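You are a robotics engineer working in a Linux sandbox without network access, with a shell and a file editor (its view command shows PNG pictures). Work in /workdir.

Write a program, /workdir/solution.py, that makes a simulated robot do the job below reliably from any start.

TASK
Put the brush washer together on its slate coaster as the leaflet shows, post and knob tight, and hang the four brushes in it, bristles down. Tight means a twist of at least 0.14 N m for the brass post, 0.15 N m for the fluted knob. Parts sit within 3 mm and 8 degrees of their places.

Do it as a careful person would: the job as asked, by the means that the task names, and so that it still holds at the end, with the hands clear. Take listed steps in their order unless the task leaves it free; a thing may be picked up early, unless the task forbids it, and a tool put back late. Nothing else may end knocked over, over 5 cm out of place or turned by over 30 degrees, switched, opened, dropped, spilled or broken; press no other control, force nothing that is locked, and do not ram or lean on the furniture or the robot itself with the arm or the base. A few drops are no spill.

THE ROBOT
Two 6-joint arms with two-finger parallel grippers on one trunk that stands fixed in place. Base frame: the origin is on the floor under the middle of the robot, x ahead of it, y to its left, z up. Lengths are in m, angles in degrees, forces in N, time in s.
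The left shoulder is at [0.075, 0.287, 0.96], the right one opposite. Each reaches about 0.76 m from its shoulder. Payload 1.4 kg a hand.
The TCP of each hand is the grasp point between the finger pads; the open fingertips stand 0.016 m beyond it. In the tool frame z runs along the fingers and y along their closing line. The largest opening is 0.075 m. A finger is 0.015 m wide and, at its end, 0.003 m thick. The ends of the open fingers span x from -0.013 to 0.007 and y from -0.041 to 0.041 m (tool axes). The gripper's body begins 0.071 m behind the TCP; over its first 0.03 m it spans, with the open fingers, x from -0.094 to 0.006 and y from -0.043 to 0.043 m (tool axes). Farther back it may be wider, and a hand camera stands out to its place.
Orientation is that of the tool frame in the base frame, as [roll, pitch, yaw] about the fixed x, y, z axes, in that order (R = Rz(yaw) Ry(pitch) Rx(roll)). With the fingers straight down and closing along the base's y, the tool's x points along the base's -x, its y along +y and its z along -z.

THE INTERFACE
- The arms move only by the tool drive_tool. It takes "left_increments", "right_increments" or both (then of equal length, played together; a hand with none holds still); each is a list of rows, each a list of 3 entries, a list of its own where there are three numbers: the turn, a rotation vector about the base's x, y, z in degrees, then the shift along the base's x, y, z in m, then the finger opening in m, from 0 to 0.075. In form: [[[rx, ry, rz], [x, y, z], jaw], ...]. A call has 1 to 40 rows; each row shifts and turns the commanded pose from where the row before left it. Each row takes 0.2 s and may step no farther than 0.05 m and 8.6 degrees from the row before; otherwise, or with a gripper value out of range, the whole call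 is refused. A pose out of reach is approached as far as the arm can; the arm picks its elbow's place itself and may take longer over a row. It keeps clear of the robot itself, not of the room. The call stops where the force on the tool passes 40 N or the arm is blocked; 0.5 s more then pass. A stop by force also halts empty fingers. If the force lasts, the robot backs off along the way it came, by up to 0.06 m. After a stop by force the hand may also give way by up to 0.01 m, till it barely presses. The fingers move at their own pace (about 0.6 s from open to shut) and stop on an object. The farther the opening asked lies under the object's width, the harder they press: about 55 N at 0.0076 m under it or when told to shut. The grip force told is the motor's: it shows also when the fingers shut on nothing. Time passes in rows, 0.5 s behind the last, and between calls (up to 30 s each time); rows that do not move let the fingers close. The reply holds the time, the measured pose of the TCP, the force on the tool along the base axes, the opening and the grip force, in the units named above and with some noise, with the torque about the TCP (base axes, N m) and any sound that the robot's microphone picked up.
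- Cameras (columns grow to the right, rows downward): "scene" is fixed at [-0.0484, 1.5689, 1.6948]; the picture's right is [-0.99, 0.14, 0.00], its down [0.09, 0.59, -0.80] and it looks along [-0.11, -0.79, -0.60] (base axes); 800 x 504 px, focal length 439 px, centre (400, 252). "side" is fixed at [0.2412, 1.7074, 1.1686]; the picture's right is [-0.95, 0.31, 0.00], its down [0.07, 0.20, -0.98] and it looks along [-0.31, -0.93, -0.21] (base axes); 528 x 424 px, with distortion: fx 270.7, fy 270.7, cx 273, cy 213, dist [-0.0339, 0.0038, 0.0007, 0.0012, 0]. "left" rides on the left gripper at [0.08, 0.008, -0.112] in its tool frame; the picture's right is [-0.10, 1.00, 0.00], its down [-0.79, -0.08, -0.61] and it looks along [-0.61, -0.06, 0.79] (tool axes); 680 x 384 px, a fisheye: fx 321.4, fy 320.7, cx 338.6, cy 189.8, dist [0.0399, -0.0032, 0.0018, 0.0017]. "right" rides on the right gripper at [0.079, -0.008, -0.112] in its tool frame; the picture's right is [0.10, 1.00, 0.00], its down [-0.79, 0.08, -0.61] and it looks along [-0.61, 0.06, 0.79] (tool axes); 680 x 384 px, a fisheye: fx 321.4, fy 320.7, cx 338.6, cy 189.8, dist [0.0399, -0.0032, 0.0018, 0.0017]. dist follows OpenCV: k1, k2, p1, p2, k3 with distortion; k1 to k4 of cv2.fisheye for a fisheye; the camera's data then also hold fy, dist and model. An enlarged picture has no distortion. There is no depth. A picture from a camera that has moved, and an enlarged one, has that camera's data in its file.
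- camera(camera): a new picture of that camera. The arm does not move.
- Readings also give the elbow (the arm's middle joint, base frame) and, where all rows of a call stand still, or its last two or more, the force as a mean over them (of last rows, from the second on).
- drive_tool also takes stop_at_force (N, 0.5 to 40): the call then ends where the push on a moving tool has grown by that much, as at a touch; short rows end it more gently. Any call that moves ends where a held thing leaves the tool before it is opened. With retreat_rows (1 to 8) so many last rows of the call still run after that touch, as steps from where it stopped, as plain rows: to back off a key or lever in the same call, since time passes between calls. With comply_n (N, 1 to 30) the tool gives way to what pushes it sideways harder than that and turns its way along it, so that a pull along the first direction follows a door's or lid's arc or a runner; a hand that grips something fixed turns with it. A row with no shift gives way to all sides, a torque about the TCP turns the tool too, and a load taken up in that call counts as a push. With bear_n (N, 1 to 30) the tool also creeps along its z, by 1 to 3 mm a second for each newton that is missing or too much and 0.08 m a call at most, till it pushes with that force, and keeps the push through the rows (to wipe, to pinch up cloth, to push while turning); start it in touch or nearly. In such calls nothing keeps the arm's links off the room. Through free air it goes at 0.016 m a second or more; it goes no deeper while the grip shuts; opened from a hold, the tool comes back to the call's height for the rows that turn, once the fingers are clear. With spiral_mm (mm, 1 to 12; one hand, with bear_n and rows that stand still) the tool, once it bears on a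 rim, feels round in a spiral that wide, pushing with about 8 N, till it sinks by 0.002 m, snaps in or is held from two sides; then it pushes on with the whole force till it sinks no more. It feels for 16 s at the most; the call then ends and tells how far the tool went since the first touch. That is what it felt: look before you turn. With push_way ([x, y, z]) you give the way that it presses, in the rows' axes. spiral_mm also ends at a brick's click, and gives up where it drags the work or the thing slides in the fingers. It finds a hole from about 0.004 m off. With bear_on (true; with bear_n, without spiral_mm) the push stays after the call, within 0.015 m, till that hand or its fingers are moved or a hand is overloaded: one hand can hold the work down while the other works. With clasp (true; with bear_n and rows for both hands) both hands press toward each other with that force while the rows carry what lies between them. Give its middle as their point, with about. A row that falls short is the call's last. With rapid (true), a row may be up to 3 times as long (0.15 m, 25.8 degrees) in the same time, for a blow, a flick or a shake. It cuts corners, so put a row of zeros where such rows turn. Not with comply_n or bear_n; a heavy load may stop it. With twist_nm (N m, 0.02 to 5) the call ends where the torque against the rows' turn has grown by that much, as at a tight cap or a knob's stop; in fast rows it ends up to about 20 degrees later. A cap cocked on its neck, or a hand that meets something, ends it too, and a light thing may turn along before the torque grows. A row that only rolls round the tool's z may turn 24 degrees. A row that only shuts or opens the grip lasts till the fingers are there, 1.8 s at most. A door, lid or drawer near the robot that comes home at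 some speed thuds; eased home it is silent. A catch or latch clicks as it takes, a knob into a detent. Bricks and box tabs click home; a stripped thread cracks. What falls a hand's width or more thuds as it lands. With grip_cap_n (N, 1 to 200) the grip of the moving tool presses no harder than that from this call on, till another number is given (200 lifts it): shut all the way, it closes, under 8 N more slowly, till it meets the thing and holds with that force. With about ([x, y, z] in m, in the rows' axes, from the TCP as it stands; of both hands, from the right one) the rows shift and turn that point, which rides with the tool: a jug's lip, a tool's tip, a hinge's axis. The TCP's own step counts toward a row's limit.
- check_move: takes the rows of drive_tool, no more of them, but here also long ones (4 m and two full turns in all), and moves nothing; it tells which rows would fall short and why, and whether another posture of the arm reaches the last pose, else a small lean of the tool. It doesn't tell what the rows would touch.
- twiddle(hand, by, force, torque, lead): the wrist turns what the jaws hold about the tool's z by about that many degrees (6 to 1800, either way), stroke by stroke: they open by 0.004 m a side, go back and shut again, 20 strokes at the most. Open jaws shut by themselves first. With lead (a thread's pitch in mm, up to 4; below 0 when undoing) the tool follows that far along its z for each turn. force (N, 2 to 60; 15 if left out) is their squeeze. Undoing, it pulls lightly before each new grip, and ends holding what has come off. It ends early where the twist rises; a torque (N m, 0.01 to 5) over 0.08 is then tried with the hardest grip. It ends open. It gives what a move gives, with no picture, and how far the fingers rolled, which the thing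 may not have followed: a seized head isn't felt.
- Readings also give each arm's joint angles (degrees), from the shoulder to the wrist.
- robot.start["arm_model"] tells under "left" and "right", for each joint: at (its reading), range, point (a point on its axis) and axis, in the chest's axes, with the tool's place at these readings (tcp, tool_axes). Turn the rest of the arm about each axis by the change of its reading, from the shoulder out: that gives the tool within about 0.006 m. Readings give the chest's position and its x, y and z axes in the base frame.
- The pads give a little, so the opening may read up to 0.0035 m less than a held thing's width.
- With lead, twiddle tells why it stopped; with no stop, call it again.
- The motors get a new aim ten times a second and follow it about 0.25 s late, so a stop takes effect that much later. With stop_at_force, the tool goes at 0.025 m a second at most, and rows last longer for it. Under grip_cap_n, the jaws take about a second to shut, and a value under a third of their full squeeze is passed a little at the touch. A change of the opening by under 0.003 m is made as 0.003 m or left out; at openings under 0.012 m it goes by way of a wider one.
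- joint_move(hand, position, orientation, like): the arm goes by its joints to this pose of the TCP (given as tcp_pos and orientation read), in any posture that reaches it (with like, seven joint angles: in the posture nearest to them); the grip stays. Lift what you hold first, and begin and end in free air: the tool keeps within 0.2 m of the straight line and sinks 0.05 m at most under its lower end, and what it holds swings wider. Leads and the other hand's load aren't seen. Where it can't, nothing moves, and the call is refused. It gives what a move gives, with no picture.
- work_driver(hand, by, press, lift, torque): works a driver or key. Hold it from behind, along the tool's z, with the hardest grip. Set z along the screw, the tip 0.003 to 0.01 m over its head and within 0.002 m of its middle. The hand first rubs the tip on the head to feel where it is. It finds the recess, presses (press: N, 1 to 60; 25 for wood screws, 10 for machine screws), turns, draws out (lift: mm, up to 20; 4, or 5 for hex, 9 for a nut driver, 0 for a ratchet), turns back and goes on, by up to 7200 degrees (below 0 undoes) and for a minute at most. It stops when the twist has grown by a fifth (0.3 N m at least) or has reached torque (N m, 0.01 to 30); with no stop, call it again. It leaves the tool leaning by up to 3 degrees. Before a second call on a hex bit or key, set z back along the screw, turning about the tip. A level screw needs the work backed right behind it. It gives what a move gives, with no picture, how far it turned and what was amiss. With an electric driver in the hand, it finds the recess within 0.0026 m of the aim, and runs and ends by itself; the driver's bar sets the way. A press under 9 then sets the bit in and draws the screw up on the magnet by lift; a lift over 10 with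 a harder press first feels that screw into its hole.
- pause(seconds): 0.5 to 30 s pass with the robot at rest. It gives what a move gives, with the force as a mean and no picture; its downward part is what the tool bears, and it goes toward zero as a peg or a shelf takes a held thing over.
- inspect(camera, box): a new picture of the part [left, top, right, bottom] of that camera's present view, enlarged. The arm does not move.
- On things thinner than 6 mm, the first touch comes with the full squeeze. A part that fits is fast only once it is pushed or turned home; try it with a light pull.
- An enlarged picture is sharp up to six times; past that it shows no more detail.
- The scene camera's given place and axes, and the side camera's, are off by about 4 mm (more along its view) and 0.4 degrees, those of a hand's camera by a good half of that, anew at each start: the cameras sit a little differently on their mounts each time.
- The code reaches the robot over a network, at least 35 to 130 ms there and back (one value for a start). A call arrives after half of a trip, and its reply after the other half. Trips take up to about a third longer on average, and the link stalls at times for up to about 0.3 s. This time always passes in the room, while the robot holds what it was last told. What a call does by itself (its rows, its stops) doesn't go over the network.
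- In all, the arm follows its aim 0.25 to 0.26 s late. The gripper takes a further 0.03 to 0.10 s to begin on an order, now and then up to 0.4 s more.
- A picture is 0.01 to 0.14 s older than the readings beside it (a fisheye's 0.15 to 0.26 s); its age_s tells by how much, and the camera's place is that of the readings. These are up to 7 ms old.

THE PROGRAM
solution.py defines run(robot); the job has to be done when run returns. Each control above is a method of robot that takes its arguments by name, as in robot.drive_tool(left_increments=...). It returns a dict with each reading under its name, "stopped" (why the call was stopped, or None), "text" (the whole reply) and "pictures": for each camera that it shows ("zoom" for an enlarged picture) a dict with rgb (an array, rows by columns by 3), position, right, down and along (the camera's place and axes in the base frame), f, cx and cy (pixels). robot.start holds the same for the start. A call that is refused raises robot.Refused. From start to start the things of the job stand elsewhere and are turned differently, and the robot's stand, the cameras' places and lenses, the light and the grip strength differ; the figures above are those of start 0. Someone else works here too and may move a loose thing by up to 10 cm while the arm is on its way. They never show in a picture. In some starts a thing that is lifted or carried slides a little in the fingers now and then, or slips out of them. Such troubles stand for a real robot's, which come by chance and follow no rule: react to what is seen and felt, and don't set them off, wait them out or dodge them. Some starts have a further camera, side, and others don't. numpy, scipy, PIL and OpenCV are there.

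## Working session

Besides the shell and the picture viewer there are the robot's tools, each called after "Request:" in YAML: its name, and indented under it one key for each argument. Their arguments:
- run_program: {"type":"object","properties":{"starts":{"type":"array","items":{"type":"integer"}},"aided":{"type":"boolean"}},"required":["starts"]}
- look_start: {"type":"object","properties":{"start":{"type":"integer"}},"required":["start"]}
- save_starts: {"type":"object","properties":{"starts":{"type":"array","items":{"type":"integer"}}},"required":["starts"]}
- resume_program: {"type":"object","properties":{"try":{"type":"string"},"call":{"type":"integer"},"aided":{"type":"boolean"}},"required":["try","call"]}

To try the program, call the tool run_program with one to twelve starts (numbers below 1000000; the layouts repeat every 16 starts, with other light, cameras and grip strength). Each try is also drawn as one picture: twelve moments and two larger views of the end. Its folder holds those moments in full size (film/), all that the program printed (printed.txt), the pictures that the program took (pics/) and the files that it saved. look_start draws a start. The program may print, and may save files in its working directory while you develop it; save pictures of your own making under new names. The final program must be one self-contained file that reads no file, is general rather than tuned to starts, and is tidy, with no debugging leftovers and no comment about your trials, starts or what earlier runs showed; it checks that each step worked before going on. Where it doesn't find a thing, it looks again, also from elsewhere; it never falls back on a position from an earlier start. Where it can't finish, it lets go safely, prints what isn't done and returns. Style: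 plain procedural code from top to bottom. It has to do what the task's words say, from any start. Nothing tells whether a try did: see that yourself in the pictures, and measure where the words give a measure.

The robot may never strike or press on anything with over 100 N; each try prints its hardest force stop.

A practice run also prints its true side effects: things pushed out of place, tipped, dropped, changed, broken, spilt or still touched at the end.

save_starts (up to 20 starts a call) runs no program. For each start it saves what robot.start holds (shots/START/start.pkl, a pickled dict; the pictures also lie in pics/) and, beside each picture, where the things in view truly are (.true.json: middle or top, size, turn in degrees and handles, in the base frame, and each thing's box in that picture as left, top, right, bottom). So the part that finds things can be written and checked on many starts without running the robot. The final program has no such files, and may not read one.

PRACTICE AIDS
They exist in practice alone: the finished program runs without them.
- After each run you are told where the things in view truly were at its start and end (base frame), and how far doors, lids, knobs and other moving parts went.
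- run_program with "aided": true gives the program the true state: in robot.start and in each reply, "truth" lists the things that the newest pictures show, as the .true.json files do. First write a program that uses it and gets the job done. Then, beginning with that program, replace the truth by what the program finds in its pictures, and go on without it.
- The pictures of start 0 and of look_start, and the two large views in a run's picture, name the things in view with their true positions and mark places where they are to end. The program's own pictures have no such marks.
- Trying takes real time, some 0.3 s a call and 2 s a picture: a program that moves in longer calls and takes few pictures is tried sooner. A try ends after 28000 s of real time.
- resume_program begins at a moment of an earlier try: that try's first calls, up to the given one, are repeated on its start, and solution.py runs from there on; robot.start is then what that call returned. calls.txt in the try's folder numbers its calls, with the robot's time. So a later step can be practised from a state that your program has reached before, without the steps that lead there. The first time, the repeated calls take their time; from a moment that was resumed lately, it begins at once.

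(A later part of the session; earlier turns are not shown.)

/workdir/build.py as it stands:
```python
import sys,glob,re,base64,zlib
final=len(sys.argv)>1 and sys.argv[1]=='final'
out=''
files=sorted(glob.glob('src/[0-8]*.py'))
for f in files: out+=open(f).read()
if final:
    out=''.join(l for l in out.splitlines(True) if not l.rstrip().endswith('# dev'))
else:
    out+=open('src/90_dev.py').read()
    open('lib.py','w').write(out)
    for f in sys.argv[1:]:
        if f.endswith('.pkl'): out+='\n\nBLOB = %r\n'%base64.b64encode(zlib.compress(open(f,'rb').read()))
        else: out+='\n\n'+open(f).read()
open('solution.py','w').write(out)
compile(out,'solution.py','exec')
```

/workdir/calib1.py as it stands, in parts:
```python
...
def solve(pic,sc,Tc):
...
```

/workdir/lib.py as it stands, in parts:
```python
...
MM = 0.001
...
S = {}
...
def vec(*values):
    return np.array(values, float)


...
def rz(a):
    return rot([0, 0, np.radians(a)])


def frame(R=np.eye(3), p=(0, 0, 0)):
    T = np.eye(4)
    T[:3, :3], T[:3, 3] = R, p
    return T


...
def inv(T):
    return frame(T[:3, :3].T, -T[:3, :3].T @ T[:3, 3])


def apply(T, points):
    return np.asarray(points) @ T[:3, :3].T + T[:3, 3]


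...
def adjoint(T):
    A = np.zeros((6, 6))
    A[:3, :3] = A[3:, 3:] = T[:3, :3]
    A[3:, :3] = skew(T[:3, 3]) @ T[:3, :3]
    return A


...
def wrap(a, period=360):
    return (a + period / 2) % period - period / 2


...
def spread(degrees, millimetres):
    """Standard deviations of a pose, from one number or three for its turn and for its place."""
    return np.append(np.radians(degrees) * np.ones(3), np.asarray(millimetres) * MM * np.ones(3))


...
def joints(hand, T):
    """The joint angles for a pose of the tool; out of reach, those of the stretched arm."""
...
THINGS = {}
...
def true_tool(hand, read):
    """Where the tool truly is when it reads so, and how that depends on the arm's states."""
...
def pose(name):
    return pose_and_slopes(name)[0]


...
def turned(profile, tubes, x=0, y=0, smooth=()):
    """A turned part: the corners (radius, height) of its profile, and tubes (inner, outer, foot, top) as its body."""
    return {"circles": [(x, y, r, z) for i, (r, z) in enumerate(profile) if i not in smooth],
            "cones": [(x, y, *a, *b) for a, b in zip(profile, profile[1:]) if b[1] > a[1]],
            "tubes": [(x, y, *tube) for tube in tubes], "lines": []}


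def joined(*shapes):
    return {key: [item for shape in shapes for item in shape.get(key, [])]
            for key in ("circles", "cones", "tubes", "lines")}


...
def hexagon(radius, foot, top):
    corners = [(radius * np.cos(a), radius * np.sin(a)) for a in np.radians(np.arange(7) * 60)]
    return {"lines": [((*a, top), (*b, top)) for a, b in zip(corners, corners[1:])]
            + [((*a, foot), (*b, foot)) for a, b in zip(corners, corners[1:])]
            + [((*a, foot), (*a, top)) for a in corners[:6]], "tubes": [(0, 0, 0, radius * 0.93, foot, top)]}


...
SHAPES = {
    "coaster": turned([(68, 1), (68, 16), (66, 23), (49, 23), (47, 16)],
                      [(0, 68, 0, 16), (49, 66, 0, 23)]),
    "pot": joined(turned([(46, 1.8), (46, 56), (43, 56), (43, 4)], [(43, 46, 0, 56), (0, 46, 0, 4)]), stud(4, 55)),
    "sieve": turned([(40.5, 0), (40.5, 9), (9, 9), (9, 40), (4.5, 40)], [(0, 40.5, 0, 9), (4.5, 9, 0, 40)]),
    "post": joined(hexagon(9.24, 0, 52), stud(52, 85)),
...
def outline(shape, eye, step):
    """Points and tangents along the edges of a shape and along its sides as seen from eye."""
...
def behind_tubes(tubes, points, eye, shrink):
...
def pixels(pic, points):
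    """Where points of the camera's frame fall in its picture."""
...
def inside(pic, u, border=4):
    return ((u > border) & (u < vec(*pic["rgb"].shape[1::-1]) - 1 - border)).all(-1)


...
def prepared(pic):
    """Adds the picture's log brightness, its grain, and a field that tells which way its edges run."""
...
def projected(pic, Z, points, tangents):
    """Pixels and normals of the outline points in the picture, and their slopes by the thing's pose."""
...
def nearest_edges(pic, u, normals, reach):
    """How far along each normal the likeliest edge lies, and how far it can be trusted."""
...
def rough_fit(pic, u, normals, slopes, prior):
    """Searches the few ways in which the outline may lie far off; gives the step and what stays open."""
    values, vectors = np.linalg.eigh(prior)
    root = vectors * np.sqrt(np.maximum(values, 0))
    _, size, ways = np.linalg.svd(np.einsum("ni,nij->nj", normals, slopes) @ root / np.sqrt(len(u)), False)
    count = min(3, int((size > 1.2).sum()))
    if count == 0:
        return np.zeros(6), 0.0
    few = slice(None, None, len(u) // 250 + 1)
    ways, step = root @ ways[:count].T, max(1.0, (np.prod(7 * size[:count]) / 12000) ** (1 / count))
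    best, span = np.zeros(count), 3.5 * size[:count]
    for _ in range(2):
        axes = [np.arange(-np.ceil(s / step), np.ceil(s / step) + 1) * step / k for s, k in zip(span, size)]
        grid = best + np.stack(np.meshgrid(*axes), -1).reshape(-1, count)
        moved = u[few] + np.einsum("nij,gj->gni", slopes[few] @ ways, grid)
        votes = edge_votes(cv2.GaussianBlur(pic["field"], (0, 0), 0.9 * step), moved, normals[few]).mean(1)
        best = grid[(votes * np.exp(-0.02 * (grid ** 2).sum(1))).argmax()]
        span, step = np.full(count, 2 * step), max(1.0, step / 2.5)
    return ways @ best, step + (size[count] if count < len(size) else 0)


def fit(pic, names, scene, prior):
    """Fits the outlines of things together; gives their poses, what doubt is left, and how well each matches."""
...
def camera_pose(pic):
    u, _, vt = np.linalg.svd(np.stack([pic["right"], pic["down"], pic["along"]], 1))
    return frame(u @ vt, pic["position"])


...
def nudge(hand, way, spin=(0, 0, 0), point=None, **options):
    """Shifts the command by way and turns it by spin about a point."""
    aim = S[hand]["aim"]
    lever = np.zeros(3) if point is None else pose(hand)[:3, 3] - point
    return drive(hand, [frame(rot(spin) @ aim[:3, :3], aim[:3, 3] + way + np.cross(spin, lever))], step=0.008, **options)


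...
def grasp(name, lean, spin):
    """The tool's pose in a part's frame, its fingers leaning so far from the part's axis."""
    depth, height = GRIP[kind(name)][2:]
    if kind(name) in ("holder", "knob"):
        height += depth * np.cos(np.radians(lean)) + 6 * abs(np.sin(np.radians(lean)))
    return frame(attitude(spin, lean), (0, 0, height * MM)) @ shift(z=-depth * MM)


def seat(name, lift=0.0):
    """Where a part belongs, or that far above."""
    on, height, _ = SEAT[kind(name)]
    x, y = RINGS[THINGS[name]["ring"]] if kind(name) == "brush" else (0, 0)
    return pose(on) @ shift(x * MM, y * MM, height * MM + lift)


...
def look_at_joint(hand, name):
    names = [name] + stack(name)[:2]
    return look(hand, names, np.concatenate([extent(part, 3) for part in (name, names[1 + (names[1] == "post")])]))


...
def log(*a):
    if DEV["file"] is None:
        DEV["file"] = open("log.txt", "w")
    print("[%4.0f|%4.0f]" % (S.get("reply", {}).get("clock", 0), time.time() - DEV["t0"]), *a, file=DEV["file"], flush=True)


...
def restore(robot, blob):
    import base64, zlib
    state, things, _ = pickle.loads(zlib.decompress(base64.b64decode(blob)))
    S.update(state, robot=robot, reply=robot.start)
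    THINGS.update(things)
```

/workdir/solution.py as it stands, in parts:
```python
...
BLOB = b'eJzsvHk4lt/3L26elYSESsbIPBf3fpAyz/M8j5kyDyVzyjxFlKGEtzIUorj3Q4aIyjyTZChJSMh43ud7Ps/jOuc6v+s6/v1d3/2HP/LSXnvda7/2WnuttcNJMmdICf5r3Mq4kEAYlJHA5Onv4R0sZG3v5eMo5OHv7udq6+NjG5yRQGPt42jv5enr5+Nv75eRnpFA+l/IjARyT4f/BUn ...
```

```bash
cd /workdir && grep -v " fit0" runs/010_start4/log.txt | cut -c1-250 | sed 's/  */ /g; s/np.float64//g' | grep -v "back\|CHECK\|] post" | head -75
```

```text
[ 178| 147] turned 122 tool [-0.38 -0.33 -0.48] yaw -17 lag [-0.39 0.24 -3.97] -0.2 F [-3.9, 1.4, -0.7] M [0.01, 0.05, 0.08] w 0.0168 None []
[ 179| 149] open tool [-1.05 0.13 -2.09] yaw -17 lag [ 0.11 0.94 -2.37] -0.1 F [-2.2, 0.5, 0.0] M [0.01, -0.01, -0.02] w 0.0299 None []
[ 179| 151] truth: post [-1. -0. -0.] z801 tilt 0/0 yaw -137.0 | pot [-1. 0. -0.] z756 tilt 0/0 yaw 80.0 | coaster [-1. 1. 0.] z740 tilt 0/0 yaw -43.0
[ 182| 155] truth: post [-1. 0. -0.] z801 tilt 0/0 yaw -137.0 | pot [-1. 0. -0.] z756 tilt 0/0 yaw 80.0 | coaster [-1. 1. 0.] z740 tilt 0/0 yaw -43.0
[ 184| 158] shut tool [ 0.29 -0.06 1.28] yaw 104 lag [ 0.37 0.22 -1.99] -0.0 F [0.0, -0.6, 0.6] M [-0.08, 0.0, 0.0] w 0.0168 None []
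[ 188| 168] turned 121 tool [-0.68 -0.05 1.23] yaw -16 lag [ 0.1 0.34 -4.36] -0.5 F [1.1, -2.0, 2.4] M [0.21, 0.19, 0.05] w 0.0168 None []
[ 189| 170] open tool [-0.43 1.44 -1.96] yaw -16 lag [ 1.3 0.34 -1.06] -0.2 F [-1.5, 0.7, 0.0] M [0.02, 0.0, 0.05] w 0.0299 None []
[ 189| 172] truth: post [-1. -0. 0.] z801 tilt 0/0 yaw 104.0 | pot [-1. 0. -0.] z756 tilt 0/0 yaw 79.0 | coaster [-1. 1. 0.] z740 tilt 0/0 yaw -43.0
[ 192| 176] truth: post [-1. 0. 0.] z801 tilt 0/0 yaw 104.0 | pot [-1. 0. -0.] z756 tilt 0/0 yaw 79.0 | coaster [-1. 1. 0.] z740 tilt 0/0 yaw -43.0
[ 195| 180] shut tool [0.76 0.29 0.93] yaw 104 lag [ 2.65 -1.61 -0.32] 0.1 F [-1.5, 0.4, 0.4] M [-0.09, -0.08, 0.0] w 0.0168 None []
[ 199| 190] turned 121 tool [-1.08 0.44 0.25] yaw -16 lag [ 0.86 1.21 -4.04] -0.3 F [-6.3, 3.5, 1.2] M [0.1, 0.04, 0.11] w 0.0168 None []
[ 200| 192] open tool [-1.61 0.39 0.54] yaw -17 lag [ 0.86 1.61 -4.34] -0.0 F [-1.3, -0.2, 0.1] M [0.05, 0.01, 0.01] w 0.0299 None []
[ 200| 194] truth: post [-1. 0. -0.] z800 tilt 0/0 yaw -17.0 | pot [-1. 0. -0.] z756 tilt 0/0 yaw 77.0 | coaster [-1. 1. 0.] z740 tilt 0/0 yaw -43.0
[ 202| 198] truth: post [-1. 0. 0.] z800 tilt 0/0 yaw -17.0 | pot [-1. 0. -0.] z756 tilt 0/0 yaw 77.0 | coaster [-1. 1. 0.] z740 tilt 0/0 yaw -43.0
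[ 204| 200] shut tool [-0.06 0.04 1.03] yaw 104 lag [ 0.19 0.1 -0.31] 0.1 F [0.3, 0.8, 0.7] M [-0.04, 0.15, -0.02] w 0.0168 None []
[ 205| 202] part 0 tool [-0.4 -0.2 1.13] yaw 96 lag [-0.36 0.58 -4.09] -0.1 F [2.5, -1.3, 2.5] M [-0.03, 0.17, 0.08] w 0.0168 None []
[ 206| 204] part 2 tool [-0.36 -0.48 1.18] yaw 89 lag [-0.51 0.47 -4.26] -0.4 F [3.1, -2.4, 3.4] M [0.03, 0.25, 0.08] w 0.0168 None []
[ 207| 206] part 4 tool [ 0.23 -0.56 0.95] yaw 81 lag [-0.65 0.1 -3.98] -0.4 F [-3.9, 1.6, -0.2] M [0.03, 0.01, 0.1] w 0.0168 None []
[ 208| 208] part 6 tool [-0.24 -0.43 0.69] yaw 73 lag [-0.56 0.44 -3.78] -0.2 F [0.2, -0.5, 2.7] M [0.02, 0.15, 0.07] w 0.0168 None []
[ 209| 210] part 8 tool [-0.55 -0.24 0.92] yaw 65 lag [-0.32 0.9 -4.04] -0.5 F [0.2, -1.4, 2.7] M [-0.07, 0.18, 0.03] w 0.0168 None []
[ 210| 212] part 10 tool [-0.72 -0.34 0.76] yaw 58 lag [-0.31 1.08 -3.96] -0.5 F [-0.4, -0.7, 1.8] M [0.03, 0.21, 0.04] w 0.0168 None []
[ 211| 215] part 12 tool [-0.06 -0.81 0.48] yaw 50 lag [-0.82 0.16 -3.74] -0.5 F [-3.6, 0.0, 2.6] M [0.2, 0.04, 0.07] w 0.0168 None []
[ 212| 218] part 14 tool [-0.67 -0.55 0.43] yaw 42 lag [-0.35 0.73 -3.79] -0.2 F [-3.0, 1.2, 0.8] M [0.01, 0.1, 0.07] w 0.0168 None []
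[ 213| 220] part 16 tool [-0.74 -0.73 0.58] yaw 34 lag [-0.48 0.78 -3.98] -0.4 F [1.8, -1.7, 0.6] M [-0.07, 0.1, 0.14] w 0.0168 None []
[ 214| 222] part 18 tool [-1.49 -0.08 0.46] yaw 26 lag [ 0.19 1.3 -3.94] -0.2 F [-1.1, 1.3, 1.3] M [0.11, 0.06, 0.06] w 0.0168 None []
[ 215| 224] part 20 tool [-1.26 -0.49 0.74] yaw 19 lag [-0.23 0.97 -4.23] -0.2 F [-0.8, -0.6, 0.9] M [-0.02, 0.02, 0.11] w 0.0168 None []
[ 216| 227] part 22 tool [-1.51 0.13 0.58] yaw 11 lag [ 0.36 1.38 -4.07] -0.3 F [-2.3, 1.1, 0.3] M [-0.11, -0.04, 0.06] w 0.0168 None []
[ 217| 229] part 24 tool [-1.68 -0.03 0.43] yaw 3 lag [ 0.25 1.61 -3.93] -0.1 F [-3.9, 2.1, 0.2] M [-0.13, -0.02, 0.08] w 0.0168 None []
[ 218| 231] part 26 tool [-1.49 -0.12 0.22] yaw -4 lag [ 0.25 1.33 -3.82] -0.8 F [-5.5, 3.1, -0.2] M [0.0, 0.06, 0.13] w 0.0168 None []
[ 219| 233] part 28 tool [-2.6 0.69 0.17] yaw -13 lag [ 0.95 2.54 -3.72] -0.1 F [-5.0, 2.4, 0.5] M [-0.14, 0.01, 0.03] w 0.0168 None []
[ 220| 235] part 30 tool [-2.8 0.87 0.11] yaw -16 lag [ 1.09 2.73 -3.67] -0.2 F [-4.8, 3.4, 0.6] M [-0.13, -0.04, 0.1] w 0.0168 None []
[ 221| 236] open tool [-2.57 -0.1 -0.12] yaw -17 lag [ 0.29 2.33 -3.47] -0.1 F [-1.2, -1.0, 1.4] M [-0.01, 0.05, -0.01] w 0.0299 None []
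[ 221| 238] truth: post [-1. -0. -0.] z800 tilt 0/0 yaw -136.0 | pot [-1. 0. -0.] z756 tilt 0/0 yaw 75.0 | coaster [-1. 1. 0.] z740 tilt 0/0 yaw -43.0
[ 223| 242] truth: post [-1. 0. -0.] z800 tilt 0/0 yaw -136.0 | pot [-1. 0. -0.] z756 tilt 0/0 yaw 75.0 | coaster [-1. 1. 0.] z740 tilt 0/0 yaw -43.0
[ 226| 246] shut tool [ 0.11 -0.23 0.41] yaw 104 lag [ 1.79 -0.11 -1.79] -0.1 F [-1.0, 2.7, 0.1] M [-0.07, -0.06, -0.06] w 0.0168 None []
[ 227| 248] part 0 tool [-0.57 -0.52 0.25] yaw 97 lag [-0.4 0.8 -3.77] -0.3 F [-0.5, 0.2, 3.2] M [-0.13, 0.04, 0.09] w 0.0168 None []
[ 228| 251] part 2 tool [ 0.36 -1.46 0.07] yaw 89 lag [-1.33 -0.36 -3.71] -0.8 F [-4.0, 3.5, 0.9] M [0.0, 0.0, 0.12] w 0.0168 None []
[ 229| 253] part 4 tool [-0.72 -1.33 0.32] yaw 82 lag [-1.14 0.71 -4.02] -0.8 F [3.4, -3.2, 3.5] M [-0.03, 0.19, 0.13] w 0.0168 None []
[ 230| 255] part 6 tool [-0.85 -1.14 0.4 ] yaw 74 lag [-0.93 0.71 -4.19] -1.1 F [1.8, -1.1, 2.2] M [0.0, 0.19, 0.12] w 0.0168 None []
[ 231| 257] part 8 tool [-1.22 -0.56 0.47] yaw 66 lag [-0.26 1.14 -4.32] -1.2 F [1.8, -1.0, 3.8] M [0.01, 0.23, 0.13] w 0.0168 None []
[ 232| 259] part 10 tool [-1.2 -0.86 0.45] yaw 59 lag [-0.54 1.2 -4.32] -1.1 F [1.3, -1.7, 3.3] M [0.0, 0.17, 0.12] w 0.0168 None []
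[ 233| 261] part 12 tool [-0.72 -1.15 0.2 ] yaw 50 lag [-1.13 0.27 -4.07] -0.6 F [0.9, -2.1, -0.2] M [-0.03, -0.06, 0.09] w 0.0168 None []
[ 234| 264] part 14 tool [-1.22 -0.53 0.35] yaw 43 lag [-0.34 1.05 -4.29] -1.1 F [-1.2, 1.0, 1.7] M [-0.01, 0.1, 0.17] w 0.0168 None []
[ 235| 266] part 16 tool [-1.38 -0.29 0.2 ] yaw 35 lag [-0.25 0.82 -4.17] -0.4 F [-1.7, 2.2, 0.2] M [0.0, 0.02, 0.15] w 0.0168 None []
[ 236| 268] part 18 tool [-1.12 -0.61 0.26] yaw 27 lag [-0.44 0.77 -4.29] -1.0 F [-7.7, 3.2, 1.5] M [-0.01, 0.01, 0.19] w 0.0168 None []
[ 237| 270] part 20 tool [-1.29 -0.98 0.5 ] yaw 20 lag [-0.83 0.88 -4.57] -1.1 F [3.6, -2.9, 1.2] M [0.06, 0.14, 0.21] w 0.0168 None []
[ 238| 272] part 22 tool [-1.46 -0.39 0.12] yaw 12 lag [-0.3 1.14 -4.19] -0.9 F [-6.6, 3.2, -0.4] M [0.01, 0.0, 0.2] w 0.0168 None []
[ 239| 274] part 24 tool [-2.05 -0.04 0.22] yaw 4 lag [ 0.05 1.72 -4.34] -1.1 F [-0.3, -0.4, 1.6] M [0.08, 0.11, 0.14] w 0.0168 None []
[ 240| 276] part 26 tool [-2.54 0.74 -0.31] yaw -4 lag [ 0.81 2.32 -3.82] -0.8 F [-6.5, 5.0, 1.1] M [-0.03, 0.09, 0.16] w 0.0168 None []
[ 241| 278] part 28 tool [-2.5 0.83 -0.04] yaw -12 lag [ 0.89 2.3 -4.11] -0.8 F [-3.6, 3.2, 0.6] M [0.02, 0.04, 0.1] w 0.0168 None []
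[ 242| 279] part 30 tool [-1.99 0.71 0.1 ] yaw -16 lag [ 0.72 1.53 -4.26] -0.8 F [-0.3, -1.1, 4.3] M [0.13, 0.11, 0.2] w 0.0168 None []
[ 243| 280] open tool [-1.57 2.72 -2.11] yaw -16 lag [ 2.52 1.43 -1.96] -0.4 F [-1.8, 0.5, -0.1] M [0.0, -0.01, 0.06] w 0.0299 None []
[ 243| 282] truth: post [-0. 0. 1.] z800 tilt 0/0 yaw 104.0 | pot [-0. 0. -0.] z756 tilt 0/0 yaw -21.0 | coaster [-1. 1. 0.] z740 tilt 0/0 yaw -43.0
[ 246| 286] truth: post [-0. 0. 1.] z800 tilt 0/0 yaw 104.0 | pot [-0. 0. -0.] z756 tilt 0/0 yaw -21.0 | coaster [-1. 1. 0.] z740 tilt 0/0 yaw -43.0
[ 248| 289] shut tool [0.4 0.82 0.49] yaw 105 lag [ 1.66 0.06 -1.13] 0.1 F [-1.5, 0.9, 0.7] M [-0.03, 0.0, -0.04] w 0.0168 None []
[ 249| 290] part 0 tool [0.36 0.33 0.61] yaw 98 lag [-0.39 -0.24 -4.07] -1.2 F [-1.4, 0.6, 2.6] M [0.0, 0.08, 0.19] w 0.0168 None []
[ 250| 292] part 2 tool [1.08 0.08 1.05] yaw 90 lag [-0.6 -0.8 -4.51] -0.9 F [2.1, -2.8, 3.2] M [0.04, 0.09, 0.15] w 0.0168 None []
[ 251| 294] part 4 tool [-0.36 0.71 0.59] yaw 82 lag [ 0.11 0.68 -4.11] -0.5 F [0.8, -0.2, 1.1] M [0.03, 0.02, 0.13] w 0.0168 None []
[ 252| 296] part 6 tool [0.75 0.14 1.17] yaw 74 lag [-0.24 -0.21 -4.78] -1.1 F [4.6, -2.4, 3.2] M [-0.03, 0.33, 0.1] w 0.0168 None []
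[ 253| 298] part 8 tool [0.63 0.01 0.88] yaw 67 lag [-0.52 0.22 -4.41] -1.3 F [0.4, -0.6, 2.2] M [-0.02, 0.06, 0.12] w 0.0168 None []
[ 254| 300] part 10 tool [-0.46 0.68 0.57] yaw 59 lag [ 0.17 1.07 -4.2 ] -0.9 F [-1.9, 1.5, 1.3] M [0.0, 0.07, 0.07] w 0.0168 None []
[ 255| 301] part 12 tool [ 1.1 -0.3 0.89] yaw 51 lag [-0.65 -0.27 -4.56] -1.2 F [-2.9, 2.4, 2.1] M [-0.04, -0.04, 0.18] w 0.0168 None []
[ 256| 303] part 14 tool [ 1.15 -0.68 0.67] yaw 44 lag [-0.97 -0.22 -4.38] -1.5 F [-6.1, 4.4, 0.9] M [-0.05, -0.1, 0.12] w 0.0168 None []
[ 256| 305] part 16 tool [ 0.93 -1.23 0.86] yaw 35 lag [-1.27 -0.19 -4.65] -0.8 F [1.4, -2.6, 0.7] M [0.0, 0.0, 0.16] w 0.0168 None []
[ 258| 306] part 18 tool [ 0.53 -0.43 0.69] yaw 27 lag [-0.47 0.4 -4.48] -0.8 F [-0.5, 0.7, 0.9] M [-0.04, -0.04, 0.1] w 0.0168 None []
[ 258| 308] part 20 tool [ 0.66 -0.75 0.83] yaw 20 lag [-0.74 0.35 -4.65] -1.2 F [1.3, 0.0, 3.5] M [-0.04, 0.02, 0.12] w 0.0168 None []
[ 259| 310] part 22 tool [-0.2 -0.82 0.66] yaw 12 lag [-0.6 1.03 -4.57] -1.0 F [-1.8, 1.5, 0.6] M [-0.06, 0.02, 0.12] w 0.0168 None []
[ 260| 312] part 24 tool [-0.58 0.51 0.26] yaw 4 lag [ 0.87 1.41 -4.22] -0.9 F [-5.2, 5.0, 0.3] M [-0.06, 0.03, 0.17] w 0.0168 None []
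[ 261| 314] part 26 tool [-0. -0.65 0.63] yaw -4 lag [-0.16 0.89 -4.6 ] -0.8 F [-2.9, 1.7, 0.7] M [0.01, -0.01, 0.1] w 0.0168 None []
[ 262| 316] part 28 tool [-1.05 -0.19 0.92] yaw -12 lag [ 0.53 1.84 -4.99] -1.1 F [0.4, 0.1, 1.4] M [0.05, 0.15, 0.1] w 0.0168 None []
[ 263| 317] part 30 tool [ 0.58 -1. 0.55] yaw -16 lag [-0.39 0.25 -4.54] -0.8 F [-5.5, 3.8, 0.5] M [-0.04, 0.01, 0.11] w 0.0168 None []
[ 264| 318] open tool [-0.39 -1.15 0.72] yaw -16 lag [-0.39 1.15 -4.74] -0.3 F [-0.3, -0.2, 0.8] M [0.01, -0.04, 0.09] w 0.0299 None []
[ 264| 320] truth: post [-1. -0. 1.] z800 tilt 0/0 yaw -16.0 | pot [-0. 0. -0.] z756 tilt 0/0 yaw -139.0 | coaster [-1. 1. 0.] z740 tilt 0/0 yaw -43.0
[ 267| 324] truth: post [-0. 0. 1.] z800 tilt 0/0 yaw -16.0 | pot [-0. 0. -0.] z756 tilt 0/0 yaw -139.0 | coaster [-1. 1. 0.] z740 tilt 0/0 yaw -43.0
[ 270| 328] shut tool [0.47 0.52 0.21] yaw 105 lag [ 3.52 0.09 -1.25] -0.1 F [-0.9, 0.7, -0.2] M [-0.02, -0.09, -0.03] w 0.0168 None []
```

```bash
cd /workdir && grep CHECK runs/010_start4/log.txt | tail -2; tail -2 runs/010_start4/calls.txt; cat > dev/x3.py <<'E'
def yaws():
    t = {w: [x for x in S["reply"]["truth"] if w in x["name"]] for w in ("brass", "pot", "coaster")}
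    return [(v[0]["yaw"], v[0]["tilt"]) if v else None for v in t.values()]
def state(hand, tag):
    r = S["reply"]
    off = inv(seat("post")) @ pose(hand) @ inv(grasp("post", 20, 0))
    y = yaws()
    dq = joints(hand, S[hand]["aim"]) - joints(hand, S[hand]["read"])
    log(tag, np.round(off[:3, 3] / MM), "lag", np.round((S[hand]["aim"] - S[hand]["read"])[:3, 3] / MM), "dq6 %.1f" % dq[5], "F", np.round(r[hand + "_mean force"]), "M", r[hand + "_wrist_torque"], y, "rel", wrap(y[0][0] - y[1][0]) if y[0] and y[1] else None, r["stopped"] or "")
def run(robot):
    restore(robot, BLOB)
    hand = "left"
    look_at_joint(hand, "post")
    axis = seat("post")[:3, 3]
    for press in (4, 12, 22, 34):
        for k in range(3):
            off = inv(seat("post")) @ pose(hand) @ inv(grasp("post", 20, 0))
            lag = (S[hand]["aim"] - S[hand]["read"])[2, 3]
            nudge(hand, vec(-off[0, 3] * 0, 0, -press * MM - lag) + (axis - pose("post")[:3, 3]) * [1, 1, 0], rest=2)
        state(hand, "press %d" % press)
        for k in range(7):
            nudge(hand, np.zeros(3), np.radians(vec(0, 0, -4)), axis, rest=2); state(hand, "   turn")
    print(S["reply"]["text"][:200], list(S["reply"]))
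E
python3 build.py dev/x3.py runs/010_start4/ck_t5.pkl
```

```text
[ 248| 289] CHECKPOINT t4 clock 247.6
[ 270| 328] CHECKPOINT t5 clock 269.7
249 268.8 s drive_tool
250 269.7 s drive_tool
```

Request:
resume_program:
  try: "010_start4"
  call: 250
  aided: true

```text
start 4: the program ran to its end; ended at 319 s after 41 calls; force stops 0; side effects: bw post is still touched; picture: runs/011_start4/film.png
truly, at the start (base frame, m): slate coaster middle [0.385, 0.06, 0.751], turned -43.0 degrees; steel rinsing pot middle [0.331, 0.241, 0.768], turned 101.0 degrees; sieve plate middle [0.472, 0.268, 0.76], turned 76.0 degrees; brush holder middle [0.361, 0.384, 0.751], turned 165.0 degrees; wash brush middle [0.554, -0.111, 0.76], turned -92.0 degrees; wash brush middle [0.552, -0.154, 0.76], turned -92.0 degrees; wash brush middle [0.55, -0.198, 0.76], turned -92.0 degrees; wash brush middle [0.548, -0.242, 0.76], turned -92.0 degrees; brass post middle [0.522, 0.371, 0.788], turned -130.0 degrees; fluted knob middle [0.601, -0.001, 0.749], turned 171.0 degrees; post block middle [0.522, 0.371, 0.752], turned -130.0 degrees; brush rest middle [0.551, -0.176, 0.751], turned -2.0 degrees
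truly, at the end (base frame, m): slate coaster middle [0.385, 0.059, 0.751], turned -44.0 degrees; steel rinsing pot middle [0.386, 0.06, 0.785], turned 171.0 degrees; sieve plate middle [0.386, 0.06, 0.78], turned 121.0 degrees; brush holder middle [0.361, 0.384, 0.751], turned 165.0 degrees; wash brush middle [0.554, -0.111, 0.76], turned -92.0 degrees; wash brush middle [0.552, -0.154, 0.76], turned -92.0 degrees; wash brush middle [0.55, -0.198, 0.76], turned -92.0 degrees; wash brush middle [0.548, -0.242, 0.76], turned -92.0 degrees; brass post middle [0.387, 0.059, 0.843], turned -78.0 degrees; fluted knob middle [0.601, -0.001, 0.749], turned 171.0 degrees; brush rest middle [0.551, -0.176, 0.751], turned -2.0 degrees; post block middle [0.515, 0.37, 0.752], turned -130.0 degrees; leaflet middle [0.717, 0.271, 0.873], turned -91.0 degrees
clock: 319.1
left_tcp_pos: [0.3768, 0.045, 0.8363]
left_orientation: [-175.8, 27.3, 94.3]
left_ft_force: [-6.0, 5.9, 28.0]
left_mean force: [-7.11, 4.74, 27.83]
left_wrist_torque: [0.36, -0.55, 0.45]
 ['stopped', 'text', 'clock', 'left_tcp_pos', 'left_orientation', 'left_ft_force', 'left_mean force', 'left_wrist_torque', 'left_gripper_width', 'left_grasp_force', 'left_joint angles', 'left_elbow', 'right_tcp_pos', 'right_orientation', 'right_ft_force', 'right_mean force', 'right_wrist_torque', 'right_gripper_width', 'right_grasp_force', 'right_joint angles', 'right_elbow', "left joints allow a turn about the tool's z of", 'chest position', 'chest axes', 'truth', 'pictures']
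```

```bash
cd /workdir && grep -v " fit0" runs/011_start4/log.txt | cut -c1-250 | sed 's/  */ /g; s/np.float64//g' | head -75
```

```text
[ 270| 194] truth: post [ 0. 1. -1.] z800 tilt 0/0 yaw -15.0 | pot [-0. 0. -0.] z756 tilt 0/0 yaw -139.0 | coaster [-1. 1. 0.] z740 tilt 0/0 yaw -43.0
[ 274| 201] press 4 [-0. 1. -0.] lag [ 3. 0. -4.] dq6 -0.5 F [-1. 1. 2.] M [-0.04, 0.02, -0.01] [(-15.0, 0), (-139.0, 0), (-43.0, 0)] rel 124.0 
[ 275| 203] turn [ 1. 0. -0.] lag [ 3. -0. -4.] dq6 -0.8 F [ 3. -4. 3.] M [-0.01, 0.04, 0.09] [(-19.0, 0), (-142.0, 0), (-43.0, 0)] rel 123.0 
[ 276| 206] turn [ 1. 0. -0.] lag [ 3. -0. -4.] dq6 -1.0 F [ 0. -2. 3.] M [0.06, -0.08, 0.1] [(-23.0, 0), (-146.0, 0), (-43.0, 0)] rel 123.0 
[ 277| 209] turn [ 2. -0. 0.] lag [ 3. -1. -4.] dq6 -0.8 F [ 0. -2. 3.] M [0.09, -0.13, 0.15] [(-27.0, 1), (-150.0, 1), (-43.0, 0)] rel 123.0 
[ 278| 211] turn [ 2. -0. -0.] lag [ 4. -1. -4.] dq6 -1.0 F [-2. -0. 3.] M [0.19, -0.05, 0.1] [(-31.0, 1), (-154.0, 1), (-43.0, 0)] rel 123.0 
[ 280| 214] turn [ 2. -0. 0.] lag [ 4. -2. -4.] dq6 -0.9 F [-1. -1. 4.] M [0.22, -0.09, 0.17] [(-35.0, 1), (-158.0, 1), (-44.0, 0)] rel 123.0 
[ 281| 216] turn [ 3. -0. 0.] lag [ 4. -2. -4.] dq6 -1.0 F [-2. 0. 2.] M [0.18, -0.06, 0.13] [(-39.0, 1), (-162.0, 1), (-44.0, 0)] rel 123.0 
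[ 282| 219] turn [ 3. -0. 0.] lag [ 5. -3. -5.] dq6 -1.0 F [-5. 3. 3.] M [0.17, -0.08, 0.14] [(-43.0, 1), (-166.0, 1), (-44.0, 0)] rel 123.0 
[ 286| 227] press 12 [ 1. 1. -0.] lag [ 3. -5. -12.] dq6 -0.3 F [-3. 2. 6.] M [0.24, -0.01, 0.06] [(-43.0, 1), (-166.0, 1), (-44.0, 0)] rel 123.0 
[ 287| 229] turn [ 1. 0. -1.] lag [ 3. -6. -12.] dq6 -0.9 F [-1. -0. 7.] M [0.28, -0.06, 0.2] [(-46.0, 1), (-167.0, 1), (-44.0, 0)] rel 121.0 
[ 288| 232] turn [ 2. 1. -1.] lag [ 4. -7. -11.] dq6 -0.6 F [-1. -1. 7.] M [0.51, 0.02, 0.25] [(-49.0, 0), (-170.0, 0), (-44.0, 0)] rel 121.0 
[ 289| 234] turn [ 2. 1. -1.] lag [ 5. -7. -11.] dq6 -0.5 F [-4. 1. 6.] M [0.38, -0.05, 0.13] [(-53.0, 0), (-174.0, 0), (-44.0, 0)] rel 121.0 
[ 290| 237] turn [ 3. 1. -1.] lag [ 5. -8. -11.] dq6 -0.5 F [-4. 2. 8.] M [0.56, -0.01, 0.23] [(-56.0, 0), (-177.0, 0), (-44.0, 0)] rel 121.0 
[ 291| 239] turn [ 2. -0. -1.] lag [ 4. -8. -11.] dq6 -0.6 F [-1. -1. 8.] M [0.6, 0.04, 0.2] [(-60.0, 1), (179.0, 1), (-44.0, 0)] rel 121.0 
[ 293| 241] turn [ 3. -1. -0.] lag [ 4. -9. -12.] dq6 -0.4 F [-2. 0. 8.] M [0.58, -0.07, 0.26] [(-61.0, 1), (179.0, 1), (-44.0, 0)] rel 120.0 
[ 294| 243] turn [ 2. -1. -0.] lag [ 4. -9. -11.] dq6 -0.3 F [-7. 3. 5.] M [0.57, -0.02, 0.13] [(-61.0, 2), (179.0, 2), (-44.0, 0)] rel 120.0 
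[ 298| 250] press 22 [-3. -3. -2.] lag [ -5. -0. -22.] dq6 0.9 F [ 0. -0. 11.] M [0.56, -0.04, -0.09] [(-57.0, 1), (-178.0, 1), (-44.0, 0)] rel 121.0 
[ 299| 253] turn [-3. -3. -2.] lag [ -5. -1. -22.] dq6 1.3 F [-5. 3. 9.] M [0.47, -0.13, -0.09] [(-56.0, 1), (-178.0, 1), (-44.0, 0)] rel 122.0 
[ 300| 256] turn [-5. -3. -2.] lag [ -5. 0. -22.] dq6 0.9 F [-5. 4. 10.] M [0.46, -0.11, 0.02] [(-55.0, 1), (-177.0, 1), (-44.0, 0)] rel 122.0 
[ 301| 258] turn [-4. -4. -2.] lag [ -5. -1. -22.] dq6 -0.3 F [-6. 4. 9.] M [0.55, -0.11, 0.11] [(-55.0, 1), (-177.0, 1), (-44.0, 0)] rel 122.0 
[ 302| 260] turn [-4. -3. -1.] lag [ -5. -1. -22.] dq6 -0.9 F [-6. 3. 10.] M [0.46, -0.2, 0.21] [(-58.0, 2), (-180.0, 2), (-44.0, 0)] rel 122.0 
[ 304| 262] turn [-4. -4. -1.] lag [ -6. -2. -22.] dq6 -1.3 F [-6. 3. 11.] M [0.48, -0.27, 0.3] [(-60.0, 2), (179.0, 2), (-44.0, 0)] rel 121.0 
[ 305| 265] turn [-4. -3. -1.] lag [ -5. -3. -22.] dq6 -1.5 F [-6. 4. 9.] M [0.38, -0.27, 0.28] [(-63.0, 2), (177.0, 2), (-44.0, 0)] rel 120.0 
[ 306| 267] turn [-5. -2. -0.] lag [ -5. -3. -22.] dq6 -1.6 F [-6. 3. 10.] M [0.5, -0.22, 0.27] [(-67.0, 3), (173.0, 3), (-44.0, 0)] rel 120.0 
[ 307| 269] stopped left None True [ -8.18 1.2 -32.9 ] clock: 307.2
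left_tcp_pos: [0.3827, 0.0465, 0.8485]
left_orientation: [-176.2, 24.4, 121.4]
left_ft_force: [-0.6, -1.0, 16.0]
left_mean force: [-1.36, -0.2, 17.0]
left_wrist_torque: [0.74, -0.21, 0.31]
left_gripper_width: 0.0148
left_grasp_force: 59.0
left_joint angles: [35.2, 25.8, 0.0, 104.1, 29.0
[ 311| 275] stopped left None True [ -4.35 12.42 -33. ] clock: 310.6
left_tcp_pos: [0.3811, 0.0454, 0.8402]
left_orientation: [-175.4, 27.7, 120.9]
left_ft_force: [-8.1, 5.8, 32.9]
left_mean force: [-8.03, 4.45, 33.57]
left_wrist_torque: [0.86, -0.33, 0.31]
left_gripper_width: 0.0151
left_grasp_force: 59.2
left_joint angles: [34.5, 24.8, 0.0, 108.6, 22.9
[ 311| 275] press 34 [ -8. -2. -10.] lag [0. 0. 0.] dq6 0.0 F [-8. 4. 34.] M [0.86, -0.33, 0.31] [(-67.0, 2), (174.0, 2), (-44.0, 0)] rel 119.0 
[ 312| 278] turn [ -9. -1. -11.] lag [ 1. -0. 1.] dq6 -1.0 F [-10. 6. 32.] M [0.76, -0.32, 0.43] [(-68.0, 2), (174.0, 2), (-44.0, 0)] rel 118.0 
[ 313| 280] turn [ -9. -1. -11.] lag [ 1. -0. 1.] dq6 -1.4 F [-10. 6. 31.] M [0.72, -0.39, 0.5] [(-71.0, 1), (173.0, 1), (-44.0, 0)] rel 116.0 
[ 314| 282] turn [ -9. -0. -11.] lag [ 1. -0. 2.] dq6 -2.1 F [-11. 6. 30.] M [0.67, -0.4, 0.59] [(-73.0, 2), (173.0, 2), (-44.0, 0)] rel 114.0 
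[ 315| 285] turn [ -9. 1. -11.] lag [ 1. -1. 2.] dq6 -2.2 F [-11. 7. 29.] M [0.59, -0.5, 0.59] [(-76.0, 2), (172.0, 2), (-44.0, 0)] rel 112.0 
[ 317| 288] turn [-10. 3. -12.] lag [ 2. -1. 4.] dq6 -2.0 F [-10. 6. 29.] M [0.51, -0.55, 0.41] [(-77.0, 1), (172.0, 1), (-44.0, 0)] rel 111.0 
[ 318| 290] turn [-11. 3. -12.] lag [ 2. -1. 4.] dq6 -2.2 F [-9. 6. 28.] M [0.35, -0.47, 0.47] [(-78.0, 1), (172.0, 1), (-44.0, 0)] rel 110.0 
[ 319| 292] turn [-12. 4. -11.] lag [ 3. -1. 4.] dq6 -2.0 F [-7. 5. 28.] M [0.36, -0.55, 0.45] [(-78.0, 1), (171.0, 1), (-44.0, 0)] rel 111.0 
```

```bash
cd /workdir && ls runs/010_start4/pics | tail -4; cat runs/010_start4/pics/$(ls runs/010_start4/pics | grep 'zoom.json' | tail -1); python3 - <<'E'
from PIL import Image
import glob
fs=sorted(glob.glob('runs/010_start4/pics/*zoom.png'))
a=Image.open(fs[-1]).rotate(180); b=Image.open(sorted(glob.glob('runs/010_start4/fit*.jpg'))[-1])
c=Image.open('runs/008_start4/fit041.jpg');d=Image.open('runs/008_start4/fit042.jpg')
m=Image.new('RGB',(1500,1000))
m.paste(a.crop((260,30,400,480)).resize((311,1000),Image.LANCZOS),(0,0)); m.paste(b.crop((260,30,400,480)).resize((311,1000),Image.LANCZOS),(311,0))
m.paste(c.crop((200,0,480,680)).resize((411,1000),Image.LANCZOS),(622,0));m.paste(d.crop((200,0,480,680)).resize((411,1000),Image.LANCZOS),(1040,0)); m.save('m.png')
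E
```

```text
281_zoom.json
281_zoom.png
283_zoom.json
283_zoom.png
{"position": [0.2684, 0.0119, 0.9228], "right": [-0.2874, 0.9556, -0.0644], "down": [0.4408, 0.1917, 0.8769], "along": [0.8504, 0.2237, -0.4763], "f": 618.0, "cx": 349.3, "cy": 449.4, "age_s": 0.192}
```

View /workdir/m.png

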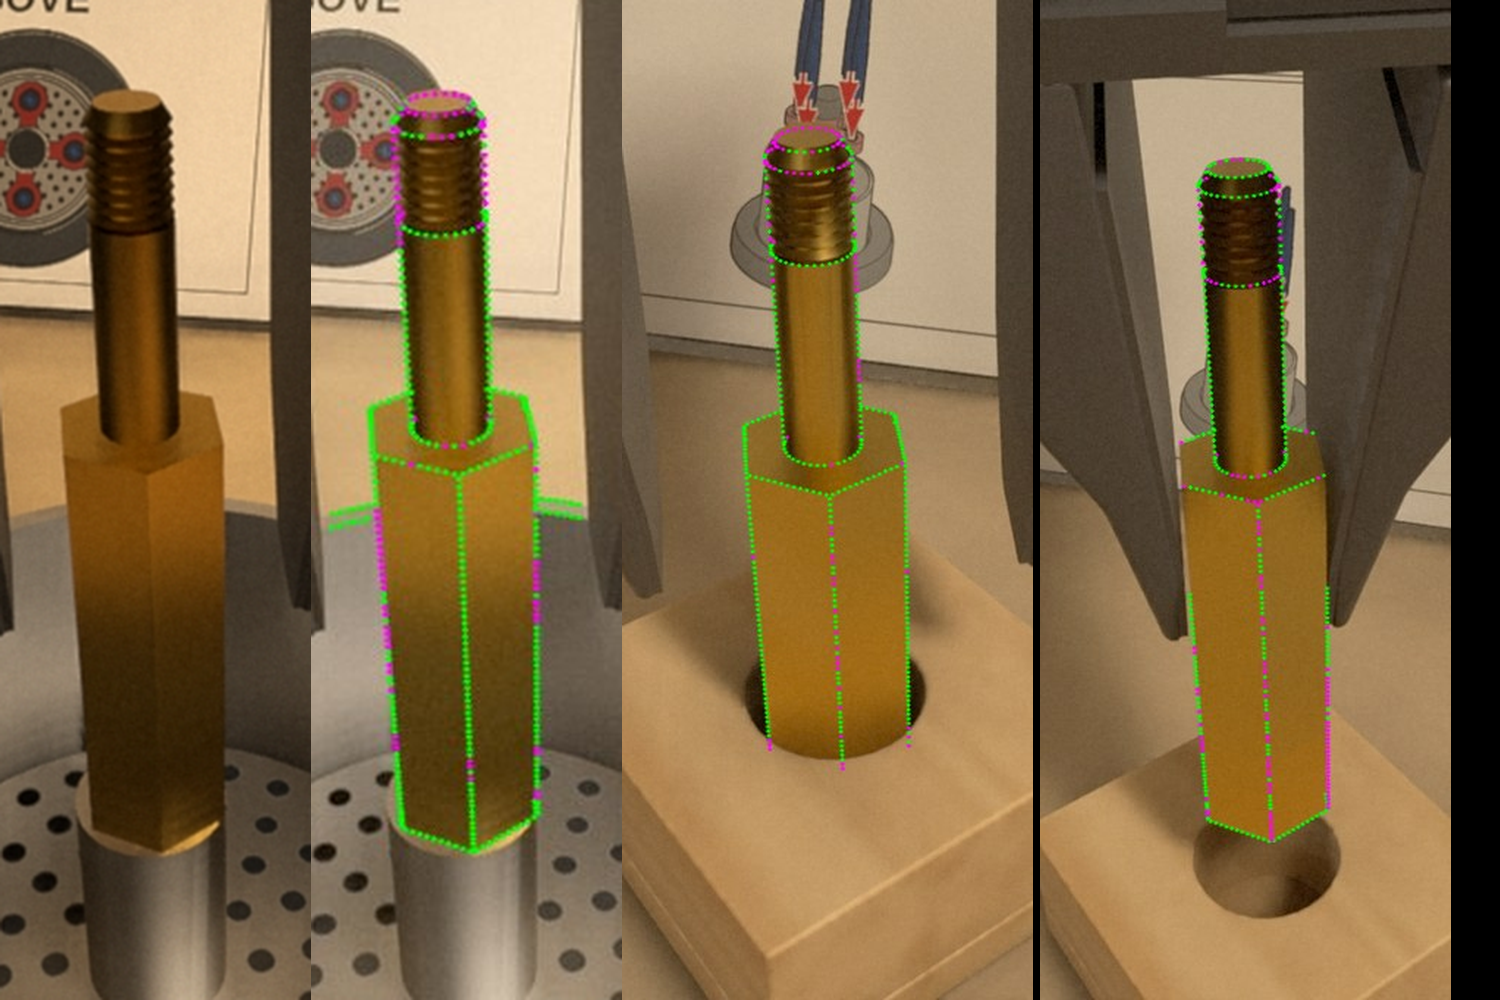

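```bash
cd /workdir && cat > refine.py <<'E'
from lib import *
import json,glob
from scipy.optimize import least_squares
def load(f):
    p=json.load(open(f.replace('.png','.json'))); p['rgb']=np.array(Image.open(f).convert('RGB')); return prepared(p)
def refine(pics, Z0s, make, p0, sig, verbose=True):
    """make(params)->shape; Z0s rough poses in camera"""
    p=np.array(p0,float); Zs=list(Z0s)
    for it in range(4):
        SHAPES['x']=make(p); N=np.diag(1/np.array(sig,float)**2); g=N@(np.array(p0)-p); ms=[]
        for i,pic in enumerate(pics):
            if it==0:
                A=adjoint(inv(Zs[i])); prior=(A*spread(2,8)**2)@A.T
            else: prior=np.diag(spread(.5,1)**2)
            (Zs[i],),_,m,_=fit(pic,['x'],{'x':Zs[i]},prior); Z=Zs[i]; ms.append(round(m['x'][0],2))
            if m['x'][0]<.6: continue
            eye=inv(Z)[:3,3]/MM; step=0.6
            P,Tn=outline(make(p),eye,step); show_=~behind_tubes(make(p)['tubes'],P,eye,.35)
            seen=apply(Z,P*MM); show_&=inside(pic,pixels(pic,seen))
            u,n,sl=projected(pic,Z,P[show_]*MM,Tn[show_]); off,tr=nearest_edges(pic,u,n,2.5)
            B=[]
            for k in range(len(p)):
                q=p.copy(); q[k]+=1e-5; Q,_=outline(make(q),eye,step)
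                B.append(((pixels(pic,apply(Z,Q[show_]*MM))-u)*n).sum(1)/1e-5 if len(Q)==len(P) else np.zeros(len(u)))
            B=np.array(B).T; A=np.einsum('ni,nij->nj',n,sl); w=tr/(1+(off/1.0)**2)
            K=np.linalg.solve(A.T@(A*w[:,None])+np.eye(6)*1,(A*w[:,None]).T)
            B2=B-A@(K@B); o2=off-A@(K@off)
            N+=B2.T@(B2*w[:,None]); g+=B2.T@(w*o2)
        p=p+1.3*np.linalg.solve(N,g)
        if verbose: print(p,ms)
    return p,Zs
def lifted(shape,z,yaw=0):
    R=rz(yaw)
    return {'circles':[(x,y,r,h+z) for x,y,r,h in shape['circles']],'cones':[(x,y,a,b+z,c,d+z) for x,y,a,b,c,d in shape['cones']],
      'tubes':[(x,y,a,b,c+z,d+z) for x,y,a,b,c,d in shape['tubes']],'lines':[tuple(R@np.array(e)+[0,0,z] for e in l) for l in shape['lines']]}
E
cat > t.py <<'E'
from refine import *
import re
fs=sorted(glob.glob('runs/010_start4/pics/*zoom.png'))[-6:]
pics=[load(f) for f in fs]
yaws=[-136,-136,104,104,-16,-16]
Z0=[inv(camera_pose(p))@frame(rz(y+30),[.3845,.059,.756]) for p,y in zip(pics,yaws)]
st,TH,_=pickle.load(open('runs/010_start4/ck_t5.pkl','rb')); S.update(st); THINGS.update(TH)
Z0=[inv(true_tool('left',camera_pose(p)@inv(S['left']['mount']))[0]@inv(pose('left'))@pose('camera left'))@frame(rz(y+30),pose('pot')[:3,3]) for p,y in zip(pics,yaws)]
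def make(p):
    R,ri,H,hr,hf,ht,pr,ts,tr,tc,top,topr,sr=p
    pot=turned([(R,H-30),(R,H),(ri,H)],[(ri,R,0,H)],smooth=[0])
    post=joined(hexagon(hr,hf,ht),turned([(pr,ht),(pr,ts)],[(0,pr,ht,ts)]),turned([(tr,ts+1),(tr,tc),(topr,top)],[(0,tr,ts,tc),(0,topr,ts,top)],smooth=[0]))
    return joined(pot,lifted(post,44),turned([(sr,20),(sr,44)],[(0,sr,4,44)],smooth=[0]))
refine(pics,Z0,make,[46,43,56,9.24,0,52,4,74.3,3.8,83.4,85,3,9],[.01,1,.01,1,1,1,1,1,1,1,1,1,1])
E
python3 t.py
```

```text
[46.   42.86 56.    8.93  0.16 51.97  3.84 74.04  3.74 83.35 84.96  3.02  8.96] [0.69, 0.74, 0.73, 0.74, 0.71, 0.73]
[46.   42.86 56.    8.96  0.09 51.97  3.86 73.98  3.73 83.33 84.97  3.02  8.93] [0.83, 0.88, 0.87, 0.87, 0.84, 0.85]
[46.   42.86 56.    8.96  0.1  51.96  3.86 73.98  3.73 83.33 84.96  3.02  8.89] [0.83, 0.88, 0.87, 0.87, 0.84, 0.85]
[46.   42.86 56.    8.96  0.1  51.96  3.86 73.97  3.73 83.33 84.96  3.02  8.85] [0.82, 0.88, 0.87, 0.87, 0.84, 0.85]
```

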